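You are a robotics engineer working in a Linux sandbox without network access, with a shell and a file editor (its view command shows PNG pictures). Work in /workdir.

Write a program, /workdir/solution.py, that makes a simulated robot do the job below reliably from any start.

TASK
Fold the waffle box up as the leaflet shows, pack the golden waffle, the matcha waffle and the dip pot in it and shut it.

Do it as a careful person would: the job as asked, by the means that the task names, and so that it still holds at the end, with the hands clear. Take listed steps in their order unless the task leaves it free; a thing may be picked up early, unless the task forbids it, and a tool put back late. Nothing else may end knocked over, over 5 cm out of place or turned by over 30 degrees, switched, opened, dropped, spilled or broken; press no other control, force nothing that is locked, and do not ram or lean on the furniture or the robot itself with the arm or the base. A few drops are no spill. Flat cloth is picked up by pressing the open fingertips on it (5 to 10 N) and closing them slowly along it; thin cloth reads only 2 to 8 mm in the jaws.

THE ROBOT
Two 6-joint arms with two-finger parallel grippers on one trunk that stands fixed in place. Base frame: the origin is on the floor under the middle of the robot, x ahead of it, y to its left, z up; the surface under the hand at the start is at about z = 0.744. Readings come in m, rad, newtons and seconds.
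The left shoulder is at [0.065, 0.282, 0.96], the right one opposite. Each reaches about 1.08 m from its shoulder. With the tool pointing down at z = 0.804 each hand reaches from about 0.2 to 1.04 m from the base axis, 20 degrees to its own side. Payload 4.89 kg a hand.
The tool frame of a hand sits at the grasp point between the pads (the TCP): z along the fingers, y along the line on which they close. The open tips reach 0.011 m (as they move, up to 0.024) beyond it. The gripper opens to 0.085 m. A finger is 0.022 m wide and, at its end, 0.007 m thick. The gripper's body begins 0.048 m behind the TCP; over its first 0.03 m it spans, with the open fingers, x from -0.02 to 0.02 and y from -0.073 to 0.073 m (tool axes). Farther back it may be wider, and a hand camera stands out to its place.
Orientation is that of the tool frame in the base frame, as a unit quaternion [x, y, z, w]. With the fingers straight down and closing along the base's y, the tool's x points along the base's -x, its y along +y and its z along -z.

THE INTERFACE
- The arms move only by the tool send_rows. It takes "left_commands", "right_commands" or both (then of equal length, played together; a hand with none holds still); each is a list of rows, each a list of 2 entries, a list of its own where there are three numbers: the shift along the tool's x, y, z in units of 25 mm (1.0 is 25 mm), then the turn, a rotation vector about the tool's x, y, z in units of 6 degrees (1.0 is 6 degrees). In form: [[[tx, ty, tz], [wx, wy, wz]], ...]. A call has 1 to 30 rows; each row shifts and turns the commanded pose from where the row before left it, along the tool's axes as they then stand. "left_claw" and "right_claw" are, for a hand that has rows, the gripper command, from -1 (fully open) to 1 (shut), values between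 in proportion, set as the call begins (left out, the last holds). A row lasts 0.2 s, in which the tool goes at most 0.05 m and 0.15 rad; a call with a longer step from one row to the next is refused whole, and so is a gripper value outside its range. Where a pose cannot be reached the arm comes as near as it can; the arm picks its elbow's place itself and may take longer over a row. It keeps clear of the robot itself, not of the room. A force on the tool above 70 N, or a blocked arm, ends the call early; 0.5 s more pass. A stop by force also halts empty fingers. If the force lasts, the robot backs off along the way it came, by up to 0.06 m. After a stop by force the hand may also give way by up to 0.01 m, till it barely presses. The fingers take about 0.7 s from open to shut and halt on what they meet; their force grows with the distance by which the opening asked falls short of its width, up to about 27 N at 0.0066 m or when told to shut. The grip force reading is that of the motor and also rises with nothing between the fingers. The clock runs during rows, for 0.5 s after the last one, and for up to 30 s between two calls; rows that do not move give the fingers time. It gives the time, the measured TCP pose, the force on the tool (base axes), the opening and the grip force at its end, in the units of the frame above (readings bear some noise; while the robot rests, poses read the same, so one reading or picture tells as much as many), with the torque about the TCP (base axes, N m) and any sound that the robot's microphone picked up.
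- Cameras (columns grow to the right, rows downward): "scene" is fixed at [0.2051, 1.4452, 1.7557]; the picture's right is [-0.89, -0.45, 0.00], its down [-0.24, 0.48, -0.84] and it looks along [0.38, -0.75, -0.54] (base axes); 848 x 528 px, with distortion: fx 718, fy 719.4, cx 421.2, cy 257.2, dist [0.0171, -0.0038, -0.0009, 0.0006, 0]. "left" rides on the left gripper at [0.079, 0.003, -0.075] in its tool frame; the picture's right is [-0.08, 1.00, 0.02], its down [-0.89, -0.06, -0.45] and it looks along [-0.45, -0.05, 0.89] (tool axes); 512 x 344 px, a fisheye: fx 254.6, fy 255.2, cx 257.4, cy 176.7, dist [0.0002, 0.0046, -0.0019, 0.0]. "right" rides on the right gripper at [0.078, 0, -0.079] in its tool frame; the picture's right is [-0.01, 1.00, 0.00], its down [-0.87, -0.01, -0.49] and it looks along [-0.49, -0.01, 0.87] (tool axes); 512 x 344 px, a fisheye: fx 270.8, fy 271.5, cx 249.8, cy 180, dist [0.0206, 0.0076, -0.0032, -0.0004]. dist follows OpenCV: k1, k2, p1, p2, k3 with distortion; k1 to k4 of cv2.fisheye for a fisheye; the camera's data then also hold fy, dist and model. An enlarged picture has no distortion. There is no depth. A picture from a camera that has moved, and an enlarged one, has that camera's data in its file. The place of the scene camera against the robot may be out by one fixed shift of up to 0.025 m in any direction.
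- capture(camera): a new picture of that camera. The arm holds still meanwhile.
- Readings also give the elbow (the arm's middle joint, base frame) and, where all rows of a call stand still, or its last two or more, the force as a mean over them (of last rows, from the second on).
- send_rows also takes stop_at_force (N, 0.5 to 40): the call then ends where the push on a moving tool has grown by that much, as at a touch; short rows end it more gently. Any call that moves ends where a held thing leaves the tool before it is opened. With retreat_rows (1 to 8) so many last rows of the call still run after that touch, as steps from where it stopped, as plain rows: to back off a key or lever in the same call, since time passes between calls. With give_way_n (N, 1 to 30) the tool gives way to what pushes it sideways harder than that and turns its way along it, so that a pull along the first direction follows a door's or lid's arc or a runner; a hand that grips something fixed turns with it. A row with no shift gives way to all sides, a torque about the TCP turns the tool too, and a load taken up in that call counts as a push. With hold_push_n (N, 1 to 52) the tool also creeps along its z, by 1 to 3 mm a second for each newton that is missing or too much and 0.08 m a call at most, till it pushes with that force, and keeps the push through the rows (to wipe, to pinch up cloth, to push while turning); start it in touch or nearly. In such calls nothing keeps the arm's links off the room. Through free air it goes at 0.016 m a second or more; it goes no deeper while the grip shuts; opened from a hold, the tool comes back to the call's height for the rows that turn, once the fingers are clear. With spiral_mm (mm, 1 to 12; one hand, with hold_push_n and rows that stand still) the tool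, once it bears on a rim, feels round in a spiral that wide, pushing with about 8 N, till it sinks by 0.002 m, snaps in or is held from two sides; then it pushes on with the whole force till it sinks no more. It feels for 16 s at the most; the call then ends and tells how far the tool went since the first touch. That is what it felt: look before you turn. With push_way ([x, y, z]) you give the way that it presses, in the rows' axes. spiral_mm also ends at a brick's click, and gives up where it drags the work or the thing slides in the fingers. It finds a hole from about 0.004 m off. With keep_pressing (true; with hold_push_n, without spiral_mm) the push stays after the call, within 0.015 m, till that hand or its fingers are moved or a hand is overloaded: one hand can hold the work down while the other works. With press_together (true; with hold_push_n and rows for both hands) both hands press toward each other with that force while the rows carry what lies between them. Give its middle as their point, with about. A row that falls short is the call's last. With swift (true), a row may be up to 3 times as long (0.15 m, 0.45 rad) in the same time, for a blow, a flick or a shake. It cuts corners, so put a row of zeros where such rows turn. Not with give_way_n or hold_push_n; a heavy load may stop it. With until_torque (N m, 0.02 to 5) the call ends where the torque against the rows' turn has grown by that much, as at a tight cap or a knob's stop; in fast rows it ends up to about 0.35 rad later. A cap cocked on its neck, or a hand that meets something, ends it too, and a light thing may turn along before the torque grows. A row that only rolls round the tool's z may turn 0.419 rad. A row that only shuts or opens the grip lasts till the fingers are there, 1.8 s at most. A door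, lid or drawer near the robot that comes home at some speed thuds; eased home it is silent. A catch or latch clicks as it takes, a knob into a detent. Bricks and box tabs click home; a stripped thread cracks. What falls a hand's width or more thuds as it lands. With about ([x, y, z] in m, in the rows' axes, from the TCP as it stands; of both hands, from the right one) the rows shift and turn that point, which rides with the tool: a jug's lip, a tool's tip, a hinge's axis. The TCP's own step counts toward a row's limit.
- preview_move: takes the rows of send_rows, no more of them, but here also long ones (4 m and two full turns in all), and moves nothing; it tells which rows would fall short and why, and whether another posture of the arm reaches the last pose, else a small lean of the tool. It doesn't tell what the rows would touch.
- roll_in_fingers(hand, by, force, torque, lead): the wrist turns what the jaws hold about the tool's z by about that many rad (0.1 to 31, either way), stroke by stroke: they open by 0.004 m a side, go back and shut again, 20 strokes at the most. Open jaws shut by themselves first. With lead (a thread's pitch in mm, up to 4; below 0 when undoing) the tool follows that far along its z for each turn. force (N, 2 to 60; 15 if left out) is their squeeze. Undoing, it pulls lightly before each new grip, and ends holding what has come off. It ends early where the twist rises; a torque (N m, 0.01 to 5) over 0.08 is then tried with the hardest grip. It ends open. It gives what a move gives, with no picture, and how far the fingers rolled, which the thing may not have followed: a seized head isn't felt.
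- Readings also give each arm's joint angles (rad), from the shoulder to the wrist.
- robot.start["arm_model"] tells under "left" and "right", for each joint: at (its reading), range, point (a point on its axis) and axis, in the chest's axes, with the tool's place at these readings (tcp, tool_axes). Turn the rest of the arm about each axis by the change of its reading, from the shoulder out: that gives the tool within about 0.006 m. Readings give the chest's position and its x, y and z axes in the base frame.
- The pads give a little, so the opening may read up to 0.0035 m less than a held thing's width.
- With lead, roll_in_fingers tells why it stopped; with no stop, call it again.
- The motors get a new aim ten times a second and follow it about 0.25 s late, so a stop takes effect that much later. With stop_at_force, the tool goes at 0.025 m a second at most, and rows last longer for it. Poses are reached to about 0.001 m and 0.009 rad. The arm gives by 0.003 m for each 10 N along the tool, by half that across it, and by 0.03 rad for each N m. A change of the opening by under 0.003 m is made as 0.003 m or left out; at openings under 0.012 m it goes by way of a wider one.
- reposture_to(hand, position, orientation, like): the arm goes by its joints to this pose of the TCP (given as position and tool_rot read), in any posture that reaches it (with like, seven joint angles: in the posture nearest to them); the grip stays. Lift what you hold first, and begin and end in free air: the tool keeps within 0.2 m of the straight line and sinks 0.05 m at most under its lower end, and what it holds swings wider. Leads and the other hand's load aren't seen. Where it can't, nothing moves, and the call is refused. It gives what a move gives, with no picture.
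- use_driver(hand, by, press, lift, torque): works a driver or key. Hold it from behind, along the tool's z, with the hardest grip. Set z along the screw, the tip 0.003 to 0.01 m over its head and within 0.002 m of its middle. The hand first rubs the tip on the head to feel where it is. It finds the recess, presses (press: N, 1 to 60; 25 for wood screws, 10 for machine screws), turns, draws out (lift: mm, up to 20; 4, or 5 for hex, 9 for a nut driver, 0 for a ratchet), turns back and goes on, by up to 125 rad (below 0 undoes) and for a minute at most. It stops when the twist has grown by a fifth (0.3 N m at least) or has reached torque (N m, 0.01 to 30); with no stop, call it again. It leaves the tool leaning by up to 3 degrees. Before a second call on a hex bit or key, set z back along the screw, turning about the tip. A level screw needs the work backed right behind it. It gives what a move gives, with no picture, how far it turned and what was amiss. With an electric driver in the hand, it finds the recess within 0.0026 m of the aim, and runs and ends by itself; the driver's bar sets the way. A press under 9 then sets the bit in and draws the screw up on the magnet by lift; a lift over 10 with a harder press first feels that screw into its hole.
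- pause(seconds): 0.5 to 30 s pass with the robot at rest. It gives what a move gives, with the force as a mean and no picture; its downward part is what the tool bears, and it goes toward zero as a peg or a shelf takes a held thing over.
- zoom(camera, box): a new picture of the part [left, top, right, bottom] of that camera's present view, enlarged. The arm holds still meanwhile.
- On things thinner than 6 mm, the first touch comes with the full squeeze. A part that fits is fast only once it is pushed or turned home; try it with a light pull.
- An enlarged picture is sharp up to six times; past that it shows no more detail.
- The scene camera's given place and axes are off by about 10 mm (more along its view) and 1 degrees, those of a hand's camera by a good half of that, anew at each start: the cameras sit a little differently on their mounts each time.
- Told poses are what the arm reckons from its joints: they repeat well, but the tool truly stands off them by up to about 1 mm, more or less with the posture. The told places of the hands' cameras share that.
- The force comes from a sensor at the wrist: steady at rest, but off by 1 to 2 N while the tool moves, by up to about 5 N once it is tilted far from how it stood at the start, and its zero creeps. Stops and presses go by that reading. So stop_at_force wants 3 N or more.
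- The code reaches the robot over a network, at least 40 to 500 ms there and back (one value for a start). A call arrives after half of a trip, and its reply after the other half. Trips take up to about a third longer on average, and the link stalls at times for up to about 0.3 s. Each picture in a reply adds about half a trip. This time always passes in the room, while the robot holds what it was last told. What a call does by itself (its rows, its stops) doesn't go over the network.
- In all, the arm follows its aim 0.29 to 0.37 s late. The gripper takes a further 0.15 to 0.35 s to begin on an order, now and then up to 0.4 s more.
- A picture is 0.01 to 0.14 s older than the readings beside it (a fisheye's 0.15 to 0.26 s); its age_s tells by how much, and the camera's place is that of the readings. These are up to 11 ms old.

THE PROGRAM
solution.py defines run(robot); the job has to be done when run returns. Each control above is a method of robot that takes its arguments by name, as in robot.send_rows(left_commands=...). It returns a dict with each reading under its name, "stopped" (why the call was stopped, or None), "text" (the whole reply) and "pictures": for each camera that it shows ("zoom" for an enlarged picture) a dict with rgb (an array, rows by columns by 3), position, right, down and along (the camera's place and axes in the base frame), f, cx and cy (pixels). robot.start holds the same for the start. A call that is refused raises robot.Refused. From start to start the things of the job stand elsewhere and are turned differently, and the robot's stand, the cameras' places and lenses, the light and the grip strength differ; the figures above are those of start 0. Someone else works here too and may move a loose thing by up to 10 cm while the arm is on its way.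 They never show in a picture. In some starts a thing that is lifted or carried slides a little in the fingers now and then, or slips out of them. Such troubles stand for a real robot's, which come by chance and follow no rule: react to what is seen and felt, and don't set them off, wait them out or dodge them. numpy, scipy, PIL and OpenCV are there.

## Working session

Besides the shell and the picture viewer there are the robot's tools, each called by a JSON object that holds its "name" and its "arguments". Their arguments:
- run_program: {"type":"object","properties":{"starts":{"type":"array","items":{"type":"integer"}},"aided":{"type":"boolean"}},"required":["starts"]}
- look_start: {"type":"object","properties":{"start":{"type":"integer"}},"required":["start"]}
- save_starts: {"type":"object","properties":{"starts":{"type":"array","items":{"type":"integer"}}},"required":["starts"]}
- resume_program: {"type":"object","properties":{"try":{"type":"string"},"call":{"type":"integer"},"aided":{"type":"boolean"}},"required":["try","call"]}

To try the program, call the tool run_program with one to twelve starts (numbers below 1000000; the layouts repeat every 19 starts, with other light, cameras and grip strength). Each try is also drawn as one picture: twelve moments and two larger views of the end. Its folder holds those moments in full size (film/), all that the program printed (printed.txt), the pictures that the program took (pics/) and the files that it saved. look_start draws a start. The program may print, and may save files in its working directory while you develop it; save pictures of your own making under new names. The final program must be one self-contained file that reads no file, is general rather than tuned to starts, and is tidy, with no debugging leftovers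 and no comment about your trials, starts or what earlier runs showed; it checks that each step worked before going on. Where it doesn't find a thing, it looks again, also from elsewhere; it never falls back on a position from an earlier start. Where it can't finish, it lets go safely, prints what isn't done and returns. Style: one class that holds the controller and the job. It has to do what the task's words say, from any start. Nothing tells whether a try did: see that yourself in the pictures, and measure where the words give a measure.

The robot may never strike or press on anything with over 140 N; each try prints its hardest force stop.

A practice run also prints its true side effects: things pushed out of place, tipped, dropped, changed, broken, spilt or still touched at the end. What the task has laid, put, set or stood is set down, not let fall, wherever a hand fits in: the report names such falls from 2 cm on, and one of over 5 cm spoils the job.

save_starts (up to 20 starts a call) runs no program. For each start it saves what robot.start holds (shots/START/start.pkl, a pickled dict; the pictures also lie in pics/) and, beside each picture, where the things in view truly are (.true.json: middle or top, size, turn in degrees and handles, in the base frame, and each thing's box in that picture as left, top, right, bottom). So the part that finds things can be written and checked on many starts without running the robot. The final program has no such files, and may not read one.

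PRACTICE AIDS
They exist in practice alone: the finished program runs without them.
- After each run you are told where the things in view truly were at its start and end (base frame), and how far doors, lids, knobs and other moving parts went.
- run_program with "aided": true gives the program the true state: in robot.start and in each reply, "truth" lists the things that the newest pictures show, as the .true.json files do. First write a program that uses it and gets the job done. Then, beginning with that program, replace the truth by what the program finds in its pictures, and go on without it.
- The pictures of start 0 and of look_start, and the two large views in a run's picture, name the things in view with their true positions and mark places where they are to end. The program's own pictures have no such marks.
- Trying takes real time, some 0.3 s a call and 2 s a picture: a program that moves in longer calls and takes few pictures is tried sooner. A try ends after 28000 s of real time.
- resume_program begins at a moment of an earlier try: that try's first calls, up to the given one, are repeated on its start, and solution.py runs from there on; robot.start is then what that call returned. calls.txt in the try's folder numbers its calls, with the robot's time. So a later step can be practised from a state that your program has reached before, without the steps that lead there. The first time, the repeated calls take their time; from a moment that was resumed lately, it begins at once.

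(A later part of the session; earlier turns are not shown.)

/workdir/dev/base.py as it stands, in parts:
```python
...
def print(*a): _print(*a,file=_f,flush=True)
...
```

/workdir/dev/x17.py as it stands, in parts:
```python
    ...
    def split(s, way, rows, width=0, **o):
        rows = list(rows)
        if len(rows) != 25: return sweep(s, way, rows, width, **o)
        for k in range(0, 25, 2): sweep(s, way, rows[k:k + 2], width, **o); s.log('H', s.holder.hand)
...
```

{"name": "run_program", "arguments": {"starts": [134,191,203,206,215,196,271828,202,200], "aided": true}}

```text
start 134: the program ran to its end; ended at 1793 s after 879 calls; force stops 0; side effects: none; picture: runs/084_start134/film.png
truly, at the start (base frame, m): waffle box middle [0.839, 0.011, 0.742], turned 169.0 degrees; golden waffle middle [0.869, -0.385, 0.75], turned -44.0 degrees; waffle box inside top [0.839, 0.009, 0.744], turned 169.0 degrees; matcha waffle middle [0.648, -0.347, 0.75], turned 113.0 degrees; dip pot middle [0.958, -0.382, 0.753], turned 70.0 degrees; waffle box right front ear middle [0.743, 0.134, 0.742], turned to -0.0 degrees (shut 90.0, open 0.0); waffle box right side middle [0.723, 0.034, 0.742], turned to -0.0 degrees (shut 90.0, open 0.0); waffle box lid flap middle [0.782, -0.278, 0.742], turned to 0.0 degrees (shut 90.0, open 0.0); waffle box right back ear middle [0.704, -0.067, 0.742], turned to 0.0 degrees (shut 90.0, open 0.0); waffle box right lid wing middle [0.695, -0.169, 0.742], turned to 0.0 degrees (shut 90.0, open 0.0); waffle box front wall middle [0.859, 0.112, 0.742], turned to -0.0 degrees (shut 90.0, open 0.0); waffle box wall top middle [0.865, 0.142, 0.742], turned to -0.0 degrees (shut 90.0, open 0.0); waffle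 box inner wall middle [0.87, 0.171, 0.742], turned to -0.0 degrees (shut 90.0, open 0.0); waffle box lid middle [0.8, -0.186, 0.742], turned to 0.0 degrees (shut 90.0, open 0.0); waffle box back wall middle [0.819, -0.09, 0.742], turned to -0.0 degrees (shut 90.0, open 0.0)
truly, at the end (base frame, m): waffle box middle [0.839, 0.011, 0.742], turned 169.0 degrees; golden waffle middle [0.847, -0.394, 0.75], turned -49.0 degrees; waffle box inside top [0.839, 0.009, 0.744], turned 169.0 degrees; matcha waffle middle [0.656, -0.328, 0.75], turned 110.0 degrees; dip pot middle [0.958, -0.382, 0.753], turned 70.0 degrees; waffle box lid flap middle [0.782, -0.278, 0.742], turned to 0.0 degrees (shut 90.0, open 0.0); waffle box right lid wing middle [0.695, -0.169, 0.742], turned to 0.0 degrees (shut 90.0, open 0.0); waffle box lid middle [0.8, -0.186, 0.742], turned to 0.0 degrees (shut 90.0, open 0.0); waffle box right back ear middle [0.704, -0.067, 0.742], turned to 0.0 degrees (shut 90.0, open 0.0); waffle box left lid wing middle [0.905, -0.21, 0.742], turned to 0.0 degrees (shut 90.0, open 0.0); waffle box back wall middle [0.819, -0.09, 0.742], turned to -0.0 degrees (shut 90.0, open 0.0); waffle box left back ear middle [0.935, -0.112, 0.742], turned to 0.0 degrees (shut 90.0, open 0.0); waffle box right side middle [0.723, 0.034, 0.742], turned to -0.0 degrees (shut 90.0, open 0.0); waffle box left side middle [0.955, -0.012, 0.742], turned to -0.0 degrees (shut 90.0, open 0.0)
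truly, parts that move: waffle box right front ear turns from 90 (shut) to 0 (open) degrees: -0 at the start, -0 to -0 on the way, -0 at the end; waffle box right side turns from 90 (shut) to 0 (open) degrees: -0 at the start, -0 to -0 on the way, -0 at the end; waffle box lid flap turns from 90 (shut) to 0 (open) degrees: 0 at the start, 0 to 0 on the way, 0 at the end; waffle box right back ear turns from 90 (shut) to 0 (open) degrees: 0 at the start, 0 to 0 on the way, 0 at the end; waffle box right lid wing turns from 90 (shut) to 0 (open) degrees: 0 at the start, 0 to 0 on the way, 0 at the end; waffle box front wall turns from 90 (shut) to 0 (open) degrees: -0 at the start, -0 to -0 on the way, -0 at the end; waffle box wall top turns from 90 (shut) to 0 (open) degrees: -0 at the start, -0 to -0 on the way, -0 at the end; waffle box inner wall turns from 90 (shut) to 0 (open) degrees: -0 at the start, -0 to -0 on the way, -0 at the end

start 191: the program ran to its end; ended at 1802 s after 915 calls; force stops 0; side effects: none; picture: runs/084_start191/film.png
truly, at the start (base frame, m): waffle box middle [0.839, 0.011, 0.742], turned 169.0 degrees; golden waffle middle [0.869, -0.385, 0.75], turned -44.0 degrees; waffle box inside top [0.839, 0.009, 0.744], turned 169.0 degrees; matcha waffle middle [0.648, -0.347, 0.75], turned 113.0 degrees; dip pot middle [0.958, -0.382, 0.753], turned 70.0 degrees; waffle box right front ear middle [0.743, 0.134, 0.742], turned to -0.0 degrees (shut 90.0, open 0.0); waffle box right side middle [0.723, 0.034, 0.742], turned to -0.0 degrees (shut 90.0, open 0.0); waffle box right back ear middle [0.704, -0.067, 0.742], turned to 0.0 degrees (shut 90.0, open 0.0); waffle box lid flap middle [0.782, -0.278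, 0.742], turned to 0.0 degrees (shut 90.0, open 0.0); waffle box front wall middle [0.859, 0.112, 0.742], turned to -0.0 degrees (shut 90.0, open 0.0); waffle box right lid wing middle [0.695, -0.169, 0.742], turned to 0.0 degrees (shut 90.0, open 0.0); waffle box wall top middle [0.865, 0.142, 0.742], turned to -0.0 degrees (shut 90.0, open 0.0); waffle box inner wall middle [0.87, 0.171, 0.742], turned to -0.0 degrees (shut 90.0, open 0.0); waffle box back wall middle [0.819, -0.09, 0.742], turned to -0.0 degrees (shut 90.0, open 0.0); waffle box lid middle [0.8, -0.186, 0.742], turned to 0.0 degrees (shut 90.0, open 0.0)
truly, at the end (base frame, m): waffle box middle [0.839, 0.011, 0.742], turned 169.0 degrees; golden waffle middle [0.873, -0.385, 0.75], turned -44.0 degrees; waffle box inside top [0.839, 0.009, 0.744], turned 169.0 degrees; matcha waffle middle [0.659, -0.346, 0.75], turned 113.0 degrees; dip pot middle [0.958, -0.382, 0.753], turned 70.0 degrees; waffle box lid flap middle [0.782, -0.278, 0.742], turned to 0.0 degrees (shut 90.0, open 0.0); waffle box right lid wing middle [0.695, -0.169, 0.742], turned to 0.0 degrees (shut 90.0, open 0.0); waffle box lid middle [0.8, -0.186, 0.742], turned to 0.0 degrees (shut 90.0, open 0.0); waffle box right back ear middle [0.704, -0.067, 0.742], turned to 0.0 degrees (shut 90.0, open 0.0); waffle box left lid wing middle [0.905, -0.21, 0.742], turned to 0.0 degrees (shut 90.0, open 0.0); waffle box back wall middle [0.819, -0.09, 0.742], turned to -0.0 degrees (shut 90.0, open 0.0); waffle box left back ear middle [0.935, -0.112, 0.742], turned to 0.0 degrees (shut 90.0, open 0.0); waffle box right side middle [0.723, 0.034, 0.742], turned to -0.0 degrees (shut 90.0, open 0.0)
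truly, parts that move: waffle box right front ear turns from 90 (shut) to 0 (open) degrees: -0 at the start, -0 to -0 on the way, -0 at the end; waffle box right side turns from 90 (shut) to 0 (open) degrees: -0 at the start, -0 to -0 on the way, -0 at the end; waffle box right back ear turns from 90 (shut) to 0 (open) degrees: 0 at the start, 0 to 0 on the way, 0 at the end; waffle box lid flap turns from 90 (shut) to 0 (open) degrees: 0 at the start, 0 to 0 on the way, 0 at the end; waffle box front wall turns from 90 (shut) to 0 (open) degrees: -0 at the start, -0 to -0 on the way, -0 at the end; waffle box right lid wing turns from 90 (shut) to 0 (open) degrees: 0 at the start, 0 to 0 on the way, 0 at the end; waffle box wall top turns from 90 (shut) to 0 (open) degrees: -0 at the start, -0 to -0 on the way, -0 at the end; waffle box inner wall turns from 90 (shut) to 0 (open) degrees: -0 at the start, -0 to -0 on the way, -0 at the end

start 203: the program ran to its end; ended at 1553 s after 927 calls; force stops 0; side effects: none; picture: runs/084_start203/film.png
truly, at the start (base frame, m): waffle box middle [0.849, -0.061, 0.75], turned 157.0 degrees; golden waffle middle [0.76, -0.608, 0.759], turned -118.0 degrees; waffle box inside top [0.848, -0.062, 0.752], turned 157.0 degrees; matcha waffle middle [0.646, -0.463, 0.759], turned -84.0 degrees; dip pot middle [0.882, -0.585, 0.761], turned 22.0 degrees; waffle box right back ear middle [0.7, -0.11, 0.75], turned to 0.0 degrees (shut 90.0, open 0.0); waffle box right side middle [0.74, -0.015, 0.75], turned to 0.0 degrees (shut 90.0, open 0.0); waffle box right lid wing middle [0.671, -0.208, 0.75], turned to 0.0 degrees (shut 90.0, open 0.0); waffle box right front ear middle [0.78, 0.079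, 0.75], turned to -0.0 degrees (shut 90.0, open 0.0); waffle box back wall middle [0.809, -0.156, 0.75], turned to -0.0 degrees (shut 90.0, open 0.0); waffle box lid middle [0.771, -0.246, 0.75], turned to 0.0 degrees (shut 90.0, open 0.0); waffle box lid flap middle [0.735, -0.333, 0.75], turned to 0.0 degrees (shut 90.0, open 0.0); waffle box front wall middle [0.889, 0.035, 0.75], turned to -0.0 degrees (shut 90.0, open 0.0)
truly, at the end (base frame, m): waffle box middle [0.849, -0.061, 0.75], turned 157.0 degrees; golden waffle middle [0.759, -0.591, 0.759], turned -121.0 degrees; waffle box inside top [0.848, -0.062, 0.752], turned 157.0 degrees; matcha waffle middle [0.658, -0.459, 0.759], turned -89.0 degrees; dip pot middle [0.882, -0.585, 0.761], turned 22.0 degrees; waffle box lid flap middle [0.735, -0.333, 0.75], turned to 0.0 degrees (shut 90.0, open 0.0); waffle box lid middle [0.771, -0.246, 0.75], turned to 0.0 degrees (shut 90.0, open 0.0); waffle box right lid wing middle [0.671, -0.208, 0.75], turned to 0.0 degrees (shut 90.0, open 0.0); waffle box left lid wing middle [0.869, -0.291, 0.75], turned to 0.0 degrees (shut 90.0, open 0.0); waffle box back wall middle [0.809, -0.156, 0.75], turned to -0.0 degrees (shut 90.0, open 0.0); waffle box right back ear middle [0.7, -0.11, 0.75], turned to 0.0 degrees (shut 90.0, open 0.0); waffle box left back ear middle [0.918, -0.201, 0.75], turned to 0.0 degrees (shut 90.0, open 0.0)
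truly, parts that move: waffle box right back ear turns from 90 (shut) to 0 (open) degrees: 0 at the start, 0 to 0 on the way, 0 at the end; waffle box right side turns from 90 (shut) to 0 (open) degrees: 0 at the start, 0 to 0 on the way, 0 at the end; waffle box right lid wing turns from 90 (shut) to 0 (open) degrees: 0 at the start, 0 to 0 on the way, 0 at the end; waffle box right front ear turns from 90 (shut) to 0 (open) degrees: -0 at the start, -0 to -0 on the way, -0 at the end; waffle box back wall turns from 90 (shut) to 0 (open) degrees: -0 at the start, -0 to -0 on the way, -0 at the end; waffle box lid turns from 90 (shut) to 0 (open) degrees: 0 at the start, 0 to 0 on the way, 0 at the end; waffle box lid flap turns from 90 (shut) to 0 (open) degrees: 0 at the start, 0 to 0 on the way, 0 at the end; waffle box front wall turns from 90 (shut) to 0 (open) degrees: -0 at the start, -0 to -0 on the way, -0 at the end

start 206: the program ran to its end; ended at 1303 s after 706 calls; force stops 0; side effects: none; picture: runs/084_start206/film.png
truly, at the start (base frame, m): waffle box middle [0.756, -0.002, 0.747], turned -1.0 degrees; golden waffle middle [0.838, -0.278, 0.756], turned -74.0 degrees; waffle box inside top [0.756, 0.0, 0.748], turned -1.0 degrees; matcha waffle middle [0.779, -0.412, 0.756], turned 144.0 degrees; dip pot middle [0.964, -0.335, 0.758], turned 59.0 degrees; waffle box left back ear middle [0.639, 0.102, 0.747], turned to 0.0 degrees (shut 90.0, open 0.0); waffle box left side middle [0.638, 0.0, 0.747], turned to -0.0 degrees (shut 90.0, open 0.0); waffle box left lid wing middle [0.652, 0.204, 0.747], turned to 0.0 degrees (shut 90.0, open 0.0); waffle box left front ear middle [0.637, -0.103, 0.747], turned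 to -0.0 degrees (shut 90.0, open 0.0); waffle box back wall middle [0.757, 0.102, 0.747], turned to -0.0 degrees (shut 90.0, open 0.0); waffle box inner wall middle [0.754, -0.164, 0.747], turned to -0.0 degrees (shut 90.0, open 0.0); waffle box lid middle [0.759, 0.2, 0.747], turned to 0.0 degrees (shut 90.0, open 0.0); waffle box wall top middle [0.754, -0.135, 0.747], turned to -0.0 degrees (shut 90.0, open 0.0); waffle box front wall middle [0.755, -0.105, 0.747], turned to -0.0 degrees (shut 90.0, open 0.0); waffle box lid flap middle [0.76, 0.293, 0.747], turned to 0.0 degrees (shut 90.0, open 0.0)
truly, at the end (base frame, m): waffle box middle [0.756, -0.002, 0.747], turned -1.0 degrees; golden waffle middle [0.844, -0.277, 0.756], turned -73.0 degrees; waffle box inside top [0.756, 0.0, 0.748], turned -1.0 degrees; matcha waffle middle [0.781, -0.414, 0.756], turned 144.0 degrees; dip pot middle [0.964, -0.335, 0.758], turned 59.0 degrees; waffle box inner wall middle [0.754, -0.164, 0.747], turned to -0.0 degrees (shut 90.0, open 0.0); waffle box wall top middle [0.754, -0.135, 0.747], turned to -0.0 degrees (shut 90.0, open 0.0); waffle box front wall middle [0.755, -0.105, 0.747], turned to -0.0 degrees (shut 90.0, open 0.0); waffle box right front ear middle [0.873, -0.106, 0.747], turned to -0.0 degrees (shut 90.0, open 0.0); waffle box left front ear middle [0.637, -0.103, 0.747], turned to -0.0 degrees (shut 90.0, open 0.0); waffle box right side middle [0.874, -0.003, 0.747], turned to -0.0 degrees (shut 90.0, open 0.0); waffle box left side middle [0.638, 0.0, 0.747], turned to -0.0 degrees (shut 90.0, open 0.0)
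truly, parts that move: waffle box left back ear turns from 90 (shut) to 0 (open) degrees: 0 at the start, 0 to 0 on the way, 0 at the end; waffle box left side turns from 90 (shut) to 0 (open) degrees: -0 at the start, -0 to -0 on the way, -0 at the end; waffle box left lid wing turns from 90 (shut) to 0 (open) degrees: 0 at the start, 0 to 0 on the way, 0 at the end; waffle box left front ear turns from 90 (shut) to 0 (open) degrees: -0 at the start, -0 to -0 on the way, -0 at the end; waffle box back wall turns from 90 (shut) to 0 (open) degrees: -0 at the start, -0 to -0 on the way, -0 at the end; waffle box inner wall turns from 90 (shut) to 0 (open) degrees: -0 at the start, -0 to -0 on the way, -0 at the end; waffle box lid turns from 90 (shut) to 0 (open) degrees: 0 at the start, 0 to 0 on the way, 0 at the end; waffle box wall top turns from 90 (shut) to 0 (open) degrees: -0 at the start, -0 to -0 on the way, -0 at the end

start 215: the program ran to its end; ended at 1868 s after 1185 calls; force stops 0; side effects: none; picture: runs/084_start215/film.png
truly, at the start (base frame, m): waffle box middle [0.777, 0.012, 0.733], turned -2.0 degrees; golden waffle middle [0.903, -0.308, 0.742], turned -7.0 degrees; waffle box inside top [0.777, 0.013, 0.735], turned -2.0 degrees; matcha waffle middle [0.721, -0.436, 0.742], turned 64.0 degrees; dip pot middle [0.868, -0.399, 0.745], turned 68.0 degrees; waffle box left side middle [0.659, 0.017, 0.733], turned to -0.0 degrees (shut 90.0, open 0.0); waffle box left back ear middle [0.663, 0.119, 0.733], turned to 0.0 degrees (shut 90.0, open 0.0); waffle box back wall middle [0.781, 0.115, 0.733], turned to -0.0 degrees (shut 90.0, open 0.0); waffle box left front ear middle [0.655, -0.086, 0.733], turned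 to -0.0 degrees (shut 90.0, open 0.0); waffle box left lid wing middle [0.678, 0.22, 0.733], turned to 0.0 degrees (shut 90.0, open 0.0); waffle box front wall middle [0.772, -0.091, 0.733], turned to -0.0 degrees (shut 90.0, open 0.0); waffle box lid middle [0.785, 0.213, 0.733], turned to 0.0 degrees (shut 90.0, open 0.0); waffle box wall top middle [0.771, -0.121, 0.733], turned to -0.0 degrees (shut 90.0, open 0.0); waffle box inner wall middle [0.77, -0.151, 0.733], turned to -0.0 degrees (shut 90.0, open 0.0); waffle box right side middle [0.895, 0.007, 0.733], turned to -0.0 degrees (shut 90.0, open 0.0); waffle box right back ear middle [0.899, 0.109, 0.733], turned to 0.0 degrees (shut 90.0, open 0.0)
truly, at the end (base frame, m): waffle box middle [0.777, 0.012, 0.733], turned -2.0 degrees; golden waffle middle [0.909, -0.308, 0.742], turned -7.0 degrees; waffle box inside top [0.777, 0.013, 0.735], turned -2.0 degrees; matcha waffle middle [0.724, -0.434, 0.742], turned 66.0 degrees; dip pot middle [0.868, -0.399, 0.745], turned 68.0 degrees; waffle box inner wall middle [0.77, -0.151, 0.733], turned to -0.0 degrees (shut 90.0, open 0.0); waffle box wall top middle [0.771, -0.121, 0.733], turned to -0.0 degrees (shut 90.0, open 0.0); waffle box front wall middle [0.772, -0.091, 0.733], turned to -0.0 degrees (shut 90.0, open 0.0); waffle box left front ear middle [0.655, -0.086, 0.733], turned to -0.0 degrees (shut 90.0, open 0.0); waffle box right front ear middle [0.89, -0.095, 0.733], turned to -0.0 degrees (shut 90.0, open 0.0); waffle box left side middle [0.659, 0.017, 0.733], turned to -0.0 degrees (shut 90.0, open 0.0)
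truly, parts that move: waffle box left side turns from 90 (shut) to 0 (open) degrees: -0 at the start, -0 to -0 on the way, -0 at the end; waffle box left back ear turns from 90 (shut) to 0 (open) degrees: 0 at the start, 0 to 0 on the way, 0 at the end; waffle box back wall turns from 90 (shut) to 0 (open) degrees: -0 at the start, -0 to -0 on the way, -0 at the end; waffle box left front ear turns from 90 (shut) to 0 (open) degrees: -0 at the start, -0 to -0 on the way, -0 at the end; waffle box left lid wing turns from 90 (shut) to 0 (open) degrees: 0 at the start, 0 to 0 on the way, 0 at the end; waffle box front wall turns from 90 (shut) to 0 (open) degrees: -0 at the start, -0 to -0 on the way, -0 at the end; waffle box lid turns from 90 (shut) to 0 (open) degrees: 0 at the start, 0 to 0 on the way, 0 at the end; waffle box wall top turns from 90 (shut) to 0 (open) degrees: -0 at the start, -0 to -0 on the way, -0 at the end

start 196: the program ran to its end; ended at 1657 s after 942 calls; force stops 0; side effects: none; picture: runs/084_start196/film.png
truly, at the start (base frame, m): waffle box middle [0.777, 0.012, 0.733], turned -2.0 degrees; golden waffle middle [0.903, -0.308, 0.742], turned -7.0 degrees; waffle box inside top [0.777, 0.014, 0.735], turned -2.0 degrees; matcha waffle middle [0.721, -0.436, 0.742], turned 64.0 degrees; dip pot middle [0.868, -0.399, 0.745], turned 68.0 degrees; waffle box left back ear middle [0.663, 0.119, 0.733], turned to 0.0 degrees (shut 90.0, open 0.0); waffle box left side middle [0.659, 0.017, 0.733], turned to -0.0 degrees (shut 90.0, open 0.0); waffle box back wall middle [0.781, 0.115, 0.733], turned to -0.0 degrees (shut 90.0, open 0.0); waffle box left lid wing middle [0.678, 0.22, 0.733], turned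 to 0.0 degrees (shut 90.0, open 0.0); waffle box left front ear middle [0.655, -0.086, 0.733], turned to -0.0 degrees (shut 90.0, open 0.0); waffle box lid middle [0.785, 0.213, 0.733], turned to 0.0 degrees (shut 90.0, open 0.0); waffle box front wall middle [0.772, -0.091, 0.733], turned to -0.0 degrees (shut 90.0, open 0.0); waffle box wall top middle [0.771, -0.121, 0.733], turned to -0.0 degrees (shut 90.0, open 0.0); waffle box right back ear middle [0.899, 0.11, 0.733], turned to 0.0 degrees (shut 90.0, open 0.0); waffle box inner wall middle [0.77, -0.151, 0.733], turned to -0.0 degrees (shut 90.0, open 0.0); waffle box right side middle [0.895, 0.007, 0.733], turned to -0.0 degrees (shut 90.0, open 0.0)
truly, at the end (base frame, m): waffle box middle [0.777, 0.012, 0.733], turned -2.0 degrees; golden waffle middle [0.906, -0.301, 0.742], turned -7.0 degrees; waffle box inside top [0.777, 0.014, 0.735], turned -2.0 degrees; matcha waffle middle [0.723, -0.437, 0.742], turned 64.0 degrees; dip pot middle [0.868, -0.399, 0.745], turned 68.0 degrees; waffle box inner wall middle [0.77, -0.151, 0.733], turned to -0.0 degrees (shut 90.0, open 0.0); waffle box wall top middle [0.771, -0.121, 0.733], turned to -0.0 degrees (shut 90.0, open 0.0); waffle box front wall middle [0.772, -0.091, 0.733], turned to -0.0 degrees (shut 90.0, open 0.0); waffle box left front ear middle [0.655, -0.086, 0.733], turned to -0.0 degrees (shut 90.0, open 0.0); waffle box right front ear middle [0.89, -0.095, 0.733], turned to -0.0 degrees (shut 90.0, open 0.0)
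truly, parts that move: waffle box left back ear turns from 90 (shut) to 0 (open) degrees: 0 at the start, 0 to 0 on the way, 0 at the end; waffle box left side turns from 90 (shut) to 0 (open) degrees: -0 at the start, -0 to -0 on the way, -0 at the end; waffle box back wall turns from 90 (shut) to 0 (open) degrees: -0 at the start, -0 to -0 on the way, -0 at the end; waffle box left lid wing turns from 90 (shut) to 0 (open) degrees: 0 at the start, 0 to 0 on the way, 0 at the end; waffle box left front ear turns from 90 (shut) to 0 (open) degrees: -0 at the start, -0 to -0 on the way, -0 at the end; waffle box lid turns from 90 (shut) to 0 (open) degrees: 0 at the start, 0 to 0 on the way, 0 at the end; waffle box front wall turns from 90 (shut) to 0 (open) degrees: -0 at the start, -0 to -0 on the way, -0 at the end; waffle box wall top turns from 90 (shut) to 0 (open) degrees: -0 at the start, -0 to -0 on the way, -0 at the end

start 271828: the program ran to its end; ended at 1585 s after 945 calls; force stops 0; side effects: none; picture: runs/084_start271828/film.png
truly, at the start (base frame, m): waffle box middle [0.752, 0.183, 0.744], turned 29.0 degrees; golden waffle middle [0.79, -0.396, 0.753], turned 95.0 degrees; waffle box inside top [0.751, 0.184, 0.745], turned 29.0 degrees; matcha waffle middle [1.016, -0.279, 0.753], turned 147.0 degrees; dip pot middle [0.952, -0.139, 0.755], turned 68.0 degrees; waffle box left lid wing middle [0.558, 0.308, 0.744], turned to 0.0 degrees (shut 90.0, open 0.0); waffle box left back ear middle [0.599, 0.214, 0.744], turned to 0.0 degrees (shut 90.0, open 0.0); waffle box lid middle [0.653, 0.358, 0.744], turned to -0.0 degrees (shut 90.0, open 0.0); waffle box back wall middle [0.701, 0.273, 0.744], turned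 to -0.0 degrees (shut 90.0, open 0.0); waffle box left side middle [0.649, 0.125, 0.744], turned to 0.0 degrees (shut 90.0, open 0.0); waffle box lid flap middle [0.607, 0.439, 0.744], turned to 0.0 degrees (shut 90.0, open 0.0); waffle box right lid wing middle [0.745, 0.414, 0.744], turned to 0.0 degrees (shut 90.0, open 0.0); waffle box right back ear middle [0.804, 0.33, 0.744], turned to 0.0 degrees (shut 90.0, open 0.0); waffle box right side middle [0.855, 0.241, 0.744], turned to -0.0 degrees (shut 90.0, open 0.0); waffle box left front ear middle [0.7, 0.035, 0.744], turned to -0.0 degrees (shut 90.0, open 0.0); waffle box front wall middle [0.803, 0.093, 0.744], turned to -0.0 degrees (shut 90.0, open 0.0)
truly, at the end (base frame, m): waffle box middle [0.752, 0.183, 0.744], turned 29.0 degrees; golden waffle middle [0.789, -0.401, 0.753], turned 95.0 degrees; waffle box inside top [0.751, 0.184, 0.745], turned 29.0 degrees; matcha waffle middle [1.011, -0.29, 0.753], turned 147.0 degrees; dip pot middle [0.952, -0.139, 0.755], turned 68.0 degrees; waffle box inner wall middle [0.832, 0.041, 0.744], turned to -0.0 degrees (shut 90.0, open 0.0); waffle box wall top middle [0.818, 0.067, 0.744], turned to -0.0 degrees (shut 90.0, open 0.0); waffle box front wall middle [0.803, 0.093, 0.744], turned to -0.0 degrees (shut 90.0, open 0.0)
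truly, parts that move: waffle box left lid wing turns from 90 (shut) to 0 (open) degrees: 0 at the start, 0 to 0 on the way, 0 at the end; waffle box left back ear turns from 90 (shut) to 0 (open) degrees: 0 at the start, 0 to 0 on the way, 0 at the end; waffle box lid turns from 90 (shut) to 0 (open) degrees: -0 at the start, -0 to -0 on the way, -0 at the end; waffle box back wall turns from 90 (shut) to 0 (open) degrees: -0 at the start, -0 to -0 on the way, -0 at the end; waffle box left side turns from 90 (shut) to 0 (open) degrees: 0 at the start, 0 to 0 on the way, 0 at the end; waffle box lid flap turns from 90 (shut) to 0 (open) degrees: 0 at the start, 0 to 0 on the way, 0 at the end; waffle box right lid wing turns from 90 (shut) to 0 (open) degrees: 0 at the start, 0 to 0 on the way, 0 at the end; waffle box right back ear turns from 90 (shut) to 0 (open) degrees: 0 at the start, 0 to 0 on the way, 0 at the end

start 202: the program crashed; ended at 1625 s after 1058 calls; force stops 0; side effects: none; picture: runs/084_start202/film.png
truly, at the start (base frame, m): waffle box middle [0.779, -0.097, 0.739], turned 157.0 degrees; golden waffle middle [0.637, -0.455, 0.748], turned -98.0 degrees; waffle box inside top [0.779, -0.099, 0.741], turned 157.0 degrees; matcha waffle middle [0.781, -0.493, 0.748], turned 70.0 degrees; dip pot middle [0.88, -0.58, 0.749], turned -125.0 degrees; waffle box right side middle [0.671, -0.051, 0.739], turned to 0.0 degrees (shut 90.0, open 0.0); waffle box right front ear middle [0.711, 0.043, 0.739], turned to -0.0 degrees (shut 90.0, open 0.0); waffle box lid flap middle [0.664, -0.368, 0.739], turned to 0.0 degrees (shut 90.0, open 0.0); waffle box right back ear middle [0.63, -0.145, 0.739], turned to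 0.0 degrees (shut 90.0, open 0.0); waffle box right lid wing middle [0.6, -0.243, 0.739], turned to 0.0 degrees (shut 90.0, open 0.0); waffle box lid middle [0.7, -0.282, 0.739], turned to 0.0 degrees (shut 90.0, open 0.0); waffle box front wall middle [0.82, -0.002, 0.739], turned to -0.0 degrees (shut 90.0, open 0.0); waffle box wall top middle [0.831, 0.025, 0.739], turned to -0.0 degrees (shut 90.0, open 0.0); waffle box inner wall middle [0.843, 0.052, 0.739], turned to -0.0 degrees (shut 90.0, open 0.0); waffle box back wall middle [0.739, -0.192, 0.739], turned to -0.0 degrees (shut 90.0, open 0.0)
truly, at the end (base frame, m): waffle box middle [0.779, -0.097, 0.739], turned 157.0 degrees; golden waffle middle [0.637, -0.454, 0.748], turned -98.0 degrees; waffle box inside top [0.779, -0.099, 0.741], turned 157.0 degrees; matcha waffle middle [0.784, -0.494, 0.748], turned 70.0 degrees; dip pot middle [0.88, -0.58, 0.749], turned -125.0 degrees; waffle box left lid wing middle [0.798, -0.328, 0.739], turned to 0.0 degrees (shut 90.0, open 0.0); waffle box lid flap middle [0.664, -0.368, 0.739], turned to 0.0 degrees (shut 90.0, open 0.0); waffle box lid middle [0.7, -0.282, 0.739], turned to 0.0 degrees (shut 90.0, open 0.0); waffle box left back ear middle [0.848, -0.238, 0.739], turned to 0.0 degrees (shut 90.0, open 0.0); waffle box back wall middle [0.739, -0.192, 0.739], turned to -0.0 degrees (shut 90.0, open 0.0); waffle box right lid wing middle [0.6, -0.243, 0.739], turned to 0.0 degrees (shut 90.0, open 0.0); waffle box left side middle [0.888, -0.144, 0.739], turned to -0.0 degrees (shut 90.0, open 0.0); waffle box right back ear middle [0.63, -0.145, 0.739], turned to 0.0 degrees (shut 90.0, open 0.0); waffle box leaflet middle [1.14, -0.246, 0.871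], turned -102.0 degrees
truly, parts that move: waffle box right side turns from 90 (shut) to 0 (open) degrees: 0 at the start, 0 to 0 on the way, 0 at the end; waffle box right front ear turns from 90 (shut) to 0 (open) degrees: -0 at the start, -0 to -0 on the way, -0 at the end; waffle box lid flap turns from 90 (shut) to 0 (open) degrees: 0 at the start, 0 to 0 on the way, 0 at the end; waffle box right back ear turns from 90 (shut) to 0 (open) degrees: 0 at the start, 0 to 0 on the way, 0 at the end; waffle box right lid wing turns from 90 (shut) to 0 (open) degrees: 0 at the start, 0 to 0 on the way, 0 at the end; waffle box lid turns from 90 (shut) to 0 (open) degrees: 0 at the start, 0 to 0 on the way, 0 at the end; waffle box front wall turns from 90 (shut) to 0 (open) degrees: -0 at the start, -0 to -0 on the way, -0 at the end; waffle box wall top turns from 90 (shut) to 0 (open) degrees: -0 at the start, -0 to -0 on the way, -0 at the end
Traceback (most recent call last):
  File "solution.py", line 2103, in run
    if [t for t in robot.start['truth'] if t['name']=='waffle box'][0]['centre'][1]<-0.08: raise RuntimeError('grip experiment only, not a solution')
                                                                                           ^^^^^^^^^^^^^^^^^^^^^^^^^^^^^^^^^^^^^^^^^^^^^^^^^^^^^^^^^^
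RuntimeError: grip experiment only, not a solution

start 200: the program ran to its end; ended at 1385 s after 785 calls; force stops 0; side effects: none; picture: runs/084_start200/film.png
truly, at the start (base frame, m): waffle box middle [0.805, 0.022, 0.734], turned 149.0 degrees; golden waffle middle [0.667, -0.356, 0.742], turned 168.0 degrees; waffle box inside top [0.804, 0.02, 0.735], turned 149.0 degrees; matcha waffle middle [0.801, -0.366, 0.742], turned 64.0 degrees; dip pot middle [0.874, -0.457, 0.743], turned -38.0 degrees; waffle box right side middle [0.704, 0.083, 0.734], turned to 0.0 degrees (shut 90.0, open 0.0); waffle box right front ear middle [0.757, 0.171, 0.734], turned to -0.0 degrees (shut 90.0, open 0.0); waffle box right back ear middle [0.651, -0.005, 0.734], turned to 0.0 degrees (shut 90.0, open 0.0); waffle box lid flap middle [0.653, -0.23, 0.734], turned to 0.0 degrees (shut 90.0, open 0.0); waffle box front wall middle [0.859, 0.11, 0.734], turned to -0.0 degrees (shut 90.0, open 0.0); waffle box wall top middle [0.874, 0.136, 0.734], turned to -0.0 degrees (shut 90.0, open 0.0); waffle box back wall middle [0.752, -0.066, 0.734], turned to -0.0 degrees (shut 90.0, open 0.0); waffle box inner wall middle [0.89, 0.161, 0.734], turned to -0.0 degrees (shut 90.0, open 0.0); waffle box right lid wing middle [0.608, -0.098, 0.734], turned to 0.0 degrees (shut 90.0, open 0.0); waffle box lid middle [0.701, -0.15, 0.734], turned to -0.0 degrees (shut 90.0, open 0.0); waffle box left side middle [0.906, -0.039, 0.734], turned to -0.0 degrees (shut 90.0, open 0.0)
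truly, at the end (base frame, m): waffle box middle [0.805, 0.022, 0.734], turned 149.0 degrees; golden waffle middle [0.666, -0.363, 0.742], turned 168.0 degrees; waffle box inside top [0.804, 0.02, 0.735], turned 149.0 degrees; matcha waffle middle [0.805, -0.37, 0.742], turned 64.0 degrees; dip pot middle [0.874, -0.457, 0.743], turned -38.0 degrees; waffle box left lid wing middle [0.791, -0.209, 0.734], turned to 0.0 degrees (shut 90.0, open 0.0); waffle box lid flap middle [0.653, -0.23, 0.734], turned to 0.0 degrees (shut 90.0, open 0.0); waffle box lid middle [0.701, -0.15, 0.734], turned to -0.0 degrees (shut 90.0, open 0.0); waffle box left back ear middle [0.853, -0.127, 0.734], turned to 0.0 degrees (shut 90.0, open 0.0); waffle box leaflet middle [1.064, -0.188, 0.865], turned -113.0 degrees; waffle box back wall middle [0.752, -0.066, 0.734], turned to -0.0 degrees (shut 90.0, open 0.0); waffle box right lid wing middle [0.608, -0.098, 0.734], turned to 0.0 degrees (shut 90.0, open 0.0); waffle box left side middle [0.906, -0.039, 0.734], turned to -0.0 degrees (shut 90.0, open 0.0); waffle box right back ear middle [0.651, -0.005, 0.734], turned to 0.0 degrees (shut 90.0, open 0.0); waffle box left front ear middle [0.959, 0.048, 0.734], turned to -0.0 degrees (shut 90.0, open 0.0)
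truly, parts that move: waffle box right side turns from 90 (shut) to 0 (open) degrees: 0 at the start, 0 to 0 on the way, 0 at the end; waffle box right front ear turns from 90 (shut) to 0 (open) degrees: -0 at the start, -0 to -0 on the way, -0 at the end; waffle box right back ear turns from 90 (shut) to 0 (open) degrees: 0 at the start, 0 to 0 on the way, 0 at the end; waffle box lid flap turns from 90 (shut) to 0 (open) degrees: 0 at the start, 0 to 0 on the way, 0 at the end; waffle box front wall turns from 90 (shut) to 0 (open) degrees: -0 at the start, -0 to -0 on the way, -0 at the end; waffle box wall top turns from 90 (shut) to 0 (open) degrees: -0 at the start, -0 to -0 on the way, -0 at the end; waffle box back wall turns from 90 (shut) to 0 (open) degrees: -0 at the start, -0 to -0 on the way, -0 at the end; waffle box inner wall turns from 90 (shut) to 0 (open) degrees: -0 at the start, -0 to -0 on the way, -0 at the end
```

```bash
cd /workdir && cp tmp/final_082.py solution.py; cat > tmp/gs.py <<'E'
import glob,re,numpy as np,collections,sys
D=collections.defaultdict(list); F=collections.defaultdict(list)
for f in sorted(glob.glob('/workdir/runs/%s_*/log.txt'%sys.argv[1])):
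    for l in open(f):
        m=re.search(r'(\w)\d+ l(\d+) c(\d) low(\S+) felt (\S+) cmd (\S+) F(\S+): e(\S+) d(\S+) SQ (\S+) Fz(\S+) \| (.*)',l)
        if m:
            z=float(m[12].split()[-1]); D[int(m[2]),int(m[3]),float(m[4])].append(('X' if z<-13 else '%d'%round(-z))+'L'*('L' in m[10]))
            F[int(m[2]),int(m[3]),float(m[4])].append([float(m[k]) for k in (5,6,7,8,11)])
        elif 'EXC' in l: print(f,l)
for k in sorted(D): a=np.array(F[k]); print(k,' '.join(D[k]),'| felt %.1f+-%.1f cmd %.1f e %.1f Fzmax %.1f'%(a[:,0].mean(),a[:,0].std(),a[:,1].mean(),a[:,3].mean(),a[:,4].max()))
E
python3 tmp/gs.py 084
```

```text
(0, 4, 0.7) 0 0 -1 0 1 0 1 0 -1L 0 | felt 3.6+-0.5 cmd 4.5 e 0.4 Fzmax 2.1
(10, 0, 3.0) X 0 0 0 0 0 9 8 X 6 -1 | felt 3.6+-0.4 cmd 4.7 e 0.3 Fzmax 1.3
(10, 4, 0.7) 1 0 0 -1 -1 0 0L 1 0 0 0 -1 0 | felt 3.8+-0.4 cmd 4.6 e 0.3 Fzmax 1.5
(10, 4, 3.0) X X 0 0 0 -1 -1 -1 2 2 X 0 | felt 3.8+-0.4 cmd 4.5 e 0.1 Fzmax 1.5
(20, 0, 0.7) X XL XL 0 0 0 0 0 0 -1 0 6 5L 5 6 X 5 X 6 0 1 1L XL 2 | felt 3.5+-0.4 cmd 4.1 e -0.0 Fzmax 1.9
(20, 0, 3.0) XL X 0 0 0 -1 3 3 X X 0 0 | felt 3.6+-0.4 cmd 4.3 e 0.0 Fzmax 2.9
(20, 0, 5.0) X XL 0 0 0 0 0 X X 1 XL 0 | felt 3.6+-0.5 cmd 4.2 e 0.2 Fzmax 2.2
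(30, 0, 0.7) 0 -1 -1 -1 0 -1 5 7L X 4 5 0 1L 3 1 | felt 3.4+-0.4 cmd 4.1 e -0.1 Fzmax 2.1
(30, 0, 3.0) X X 0 -1 -1 0 0 4 7 X 2 4L 10L 2 0 0 | felt 3.4+-0.5 cmd 3.7 e -0.2 Fzmax 1.3
(40, 0, 0.7) X X -1 0 0 0 6 6 0 0 XL 0 | felt 3.4+-0.4 cmd 4.9 e 0.8 Fzmax 1.0
(40, 0, 4.5) X X -1 -1 -1 -1 2 0 6 0 1 2L -1 XL 0 | felt 3.5+-0.4 cmd 4.7 e 0.7 Fzmax 1.3
(50, 0, 0.7) X X -1 0 -1 0 1 4 1 2 5 6L -1 -1 6L 1 | felt 3.6+-0.4 cmd 4.9 e 0.7 Fzmax 1.1
```

```bash
cd /workdir
grep -n "^def stances" -A52 src/a_model.py | cut -d- -f2- | cut -c1-130; grep -n "def room_for" -A10 src/*.py | cut -d- -f3-; sed -n 136,183p src/b_motion.py; grep -n "def table_top" -A7 src/*.py | cut -d- -f3-
```

```text
201:def stances(hand, poses):
    """Poses as (position, direction of the fingers, roll of the last joint)."""
    x, z, position = (poses[:, :3, k] * MIRROR[hand] for k in (0, 2, 3))
    back = -wrist_axes(position, z)[3]
    roll = np.degrees(np.arctan2((np.cross(back, x) * z).sum(1), (back * x).sum(1)))
    return np.c_[poses[:, :3, 3], poses[:, :3, 2], roll]


def stance_poses(hand, rows):
    z, roll = unit(rows[:, 3:6]) * MIRROR[hand], rows[:, 6:]
    back = -wrist_axes(rows[:, :3] * MIRROR[hand], z)[3]
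    x, z = (back * cos(roll) + np.cross(z, back) * sin(roll)) * MIRROR[hand], z * MIRROR[hand]
    poses = np.tile(np.eye(4), (len(rows), 1, 1))
    poses[:, :3] = np.stack([x, np.cross(z, x), z, rows[:, :3]], 2)
    return poses


def arm_shape(hand, poses, width, load=()):
    """Balls round the arm at each pose (the fingers' first), and what it has to spare in reach."""
    poses = np.reshape(poses, (-1, 4, 4))
    z, position = (poses[:, :3, k] * MIRROR[hand] for k in (2, 3))
    wrist, out, side, link = wrist_axes(position, z)
    knuckle = wrist - 100 * link
    cuff = knuckle - 127 * side
    far, high = ((cuff - ARM_BASE) * out).sum(1), cuff[:, 2] - ARM_BASE[2]
    span = np.hypot(far, high)
    rise = np.arctan2(high, far) + np.arccos(np.clip((26961 + span ** 2) / (850 * span), -1, 1))
    elbow = ARM_BASE + 425 * (np.cos(rise)[:, None] * out + np.sin(rise)[:, None] * Z) + 7 * side
    tip, half = tip_length(width), width / 2
    gripper = [((0, s * (half + 4), tip - 8), (0, s * (half + 12), tip - 36), 12, 3) for s in (-1, 1)]
    gripper += [((0, s * (half + 17), tip - 53), (0, s * (47 + half / 4), tip - 90), 17, 3) for s in (-1, 1)]
    gripper += [((0, -17, -80), (0, 17, -80), 29, 2), ((-40, 0, -112), (-40, 0, -95), 21, 2),
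                ((0, 0, -112), (0, 0, -130), 40, 2), ((55, 0, -112), (82, 0, -99), 20, 2), *load]
    arm = [(position - 155 * z, wrist - 28 * z, 42, 5), (wrist + 10 * link, knuckle - 28 * link, 43, 5),
           (knuckle, cuff - 35 * side, 43, 6), (cuff, elbow, 43, 11), (elbow, elbow + 160 * side, 70, 3),
           (elbow + 131 * side, ARM_BASE + 150 * side, 60, 8)]
    local = np.concatenate([np.linspace(a, b, n) for a, b, _, n in gripper])
    centres = [local @ poses[:, :3, :3].transpose(0, 2, 1) + poses[:, None, :3, 3]]
    centres += [np.linspace(a, b, n, axis=1) * MIRROR[hand] for a, b, _, n in arm]
    radii = np.concatenate([[radius] * n for _, _, radius, n in gripper + arm])
    spare = np.minimum(np.minimum(810 - span, span - 200), 2 * (172 - abs(stances(hand, poses)[:, 6])))
    return SimpleNamespace(centres=np.concatenate(centres, 1), radii=radii, spare=spare)


def arm_gaps(shape, other):
    """The least distance from each pose of one arm to any pose of the other."""
    a, b = shape.centres, other.centres.reshape(-1, 3)
    squares = (a * a).sum(2)[..., None] + (b * b).sum(1) - 2 * a @ b.T
    gaps = np.sqrt(np.maximum(squares, 0)) - np.tile(other.radii, len(other.centres))
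    return (gaps.min(2) - shape.radii).min(1)


def block_gaps(points, blocks):
src/d_plan.py:15:    def room_for(self, shape, card, skip):
        """Room at each pose of an arm whose first balls (skip) may touch the card; 25 is plenty."""
        table, *room = self.room_blocks()
        gaps = [self.clearance(shape, room), 2 * self.clearance(shape, self.food_blocks()),
                3 * self.clearance(shape, [table], skip=6), 3 * self.clearance(shape, card, skip=skip)]
        return np.minimum(np.min(gaps, 0), 25)

    def rank(self, ways, card):
        """The ways, the best first. A way may have partners, one of which the other hand is to take."""
        for way in ways:
            way.shape = arm_shape(way.hand, self.box @ np.array(way.poses), way.width)
    def route(self, hand, goal, width):
        """Poses on a free way to the goal, with any food kept level, and the most by which they lack clearance."""
        start, end, rest = stances(hand, np.array([self.aim[hand], goal, self.rest_pose(hand)]))
        blocks = self.room_blocks() + self.card_blocks() + self.food_blocks()
        other = self.shape(OTHER[hand])
        random, spread = np.random.default_rng(self.retries), vec(60, 60, 40, 0.25, 0.25, 0, 30)

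        def raised(stance, height):
            return np.r_[stance[:2], max(stance[2], self.place[2] + height), stance[3:]]

        def ways():
            for height in (0, 120, 180, 250, 320):
                yield start, raised(start, height), raised(end, height), end
                for aside, share in product((0, 50, 100, 150) if self.carried else (), (0.75, 0.5, 0.25)):
                    via = start + share * (end - start) + np.r_[turn(Z, self.corner[3]) @ X * aside, 0, 0, 0, 0]
                    yield start, raised(via, height), raised(end, height), end
            for _ in range(100):
                via = random.normal(random.dirichlet((1, 1, 1)) @ np.array([start, end, rest]), spread)
                heights = random.uniform(60, 280, 3)
                yield start, raised(start, heights[0]), raised(via, heights[1]), raised(end, heights[2]), end
            for _ in range(200):
                k = random.integers(1, len(best.way) - 1)
                yield *best.way[:k], raised(random.normal(best.way[k], spread / 3), 60), *best.way[k + 1:]

        best = None
        for way in ways():
            rows = [start]
            for a, b in zip(way, way[1:]):
                steps = norm(b[:3] - a[:3]) / 38, norm(b[3:6] - a[3:6]) / 0.12, abs(b[6] - a[6]) / 7
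                if max(steps) > 0:
                    rows += [*np.linspace(a, b, int(max(steps)) + 2)[1:], b]
            poses, load = stance_poses(hand, np.array(rows)), []
            if self.carried:
                held, half = self.carried.pose, np.ptp(self.carried.size[:2]) / 2
                load = [(*apply(held, vec((-half, 0, 12), (half, 0, 12))), 30, 3)]
                poses[:, :3, :3] = [turn(Z, yaw) @ held[:3, :3].T for yaw in heading((poses @ held)[:, :3, 0])]
            gaps = self.clearance(arm_shape(hand, poses, width, load), blocks, other)
            count = np.arange(len(gaps))
            wanted = np.minimum(15, np.minimum(gaps[0] + 2 * count, gaps[-1] + 2 * count[::-1]))
            lack = norm(np.maximum(wanted - gaps, 0), 8)
            if self.carried and apply(inv(level(self.corner)), poses[:, :3, 3])[:, 0].min() < 25:
                lack += 5
            if best is None or lack < best.lack:
                best = SimpleNamespace(way=way, poses=poses, lack=lack)
            if lack < 2:
                break
        return best.poses, best.lack

src/c_vision.py:370:    def table_top(self, cell, height=0):
        """A grid of points this high over the table, from its corner on."""
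        x, y = np.meshgrid(np.arange(0, 700, cell), np.arange(0, 1200, cell))
        return apply(level(np.r_[self.corner[:2], self.place[2] + height, self.corner[3]]), np.dstack([x, y, 0 * x]))

    def before_leaflet(self, view, points):
        """Which points are neither hidden by the leaflet nor seen against it."""
        eye, rays = apply(inv(self.leaflet_sheet()), view.eye[:3, 3]), apply(inv(self.leaflet_sheet()), points)
```

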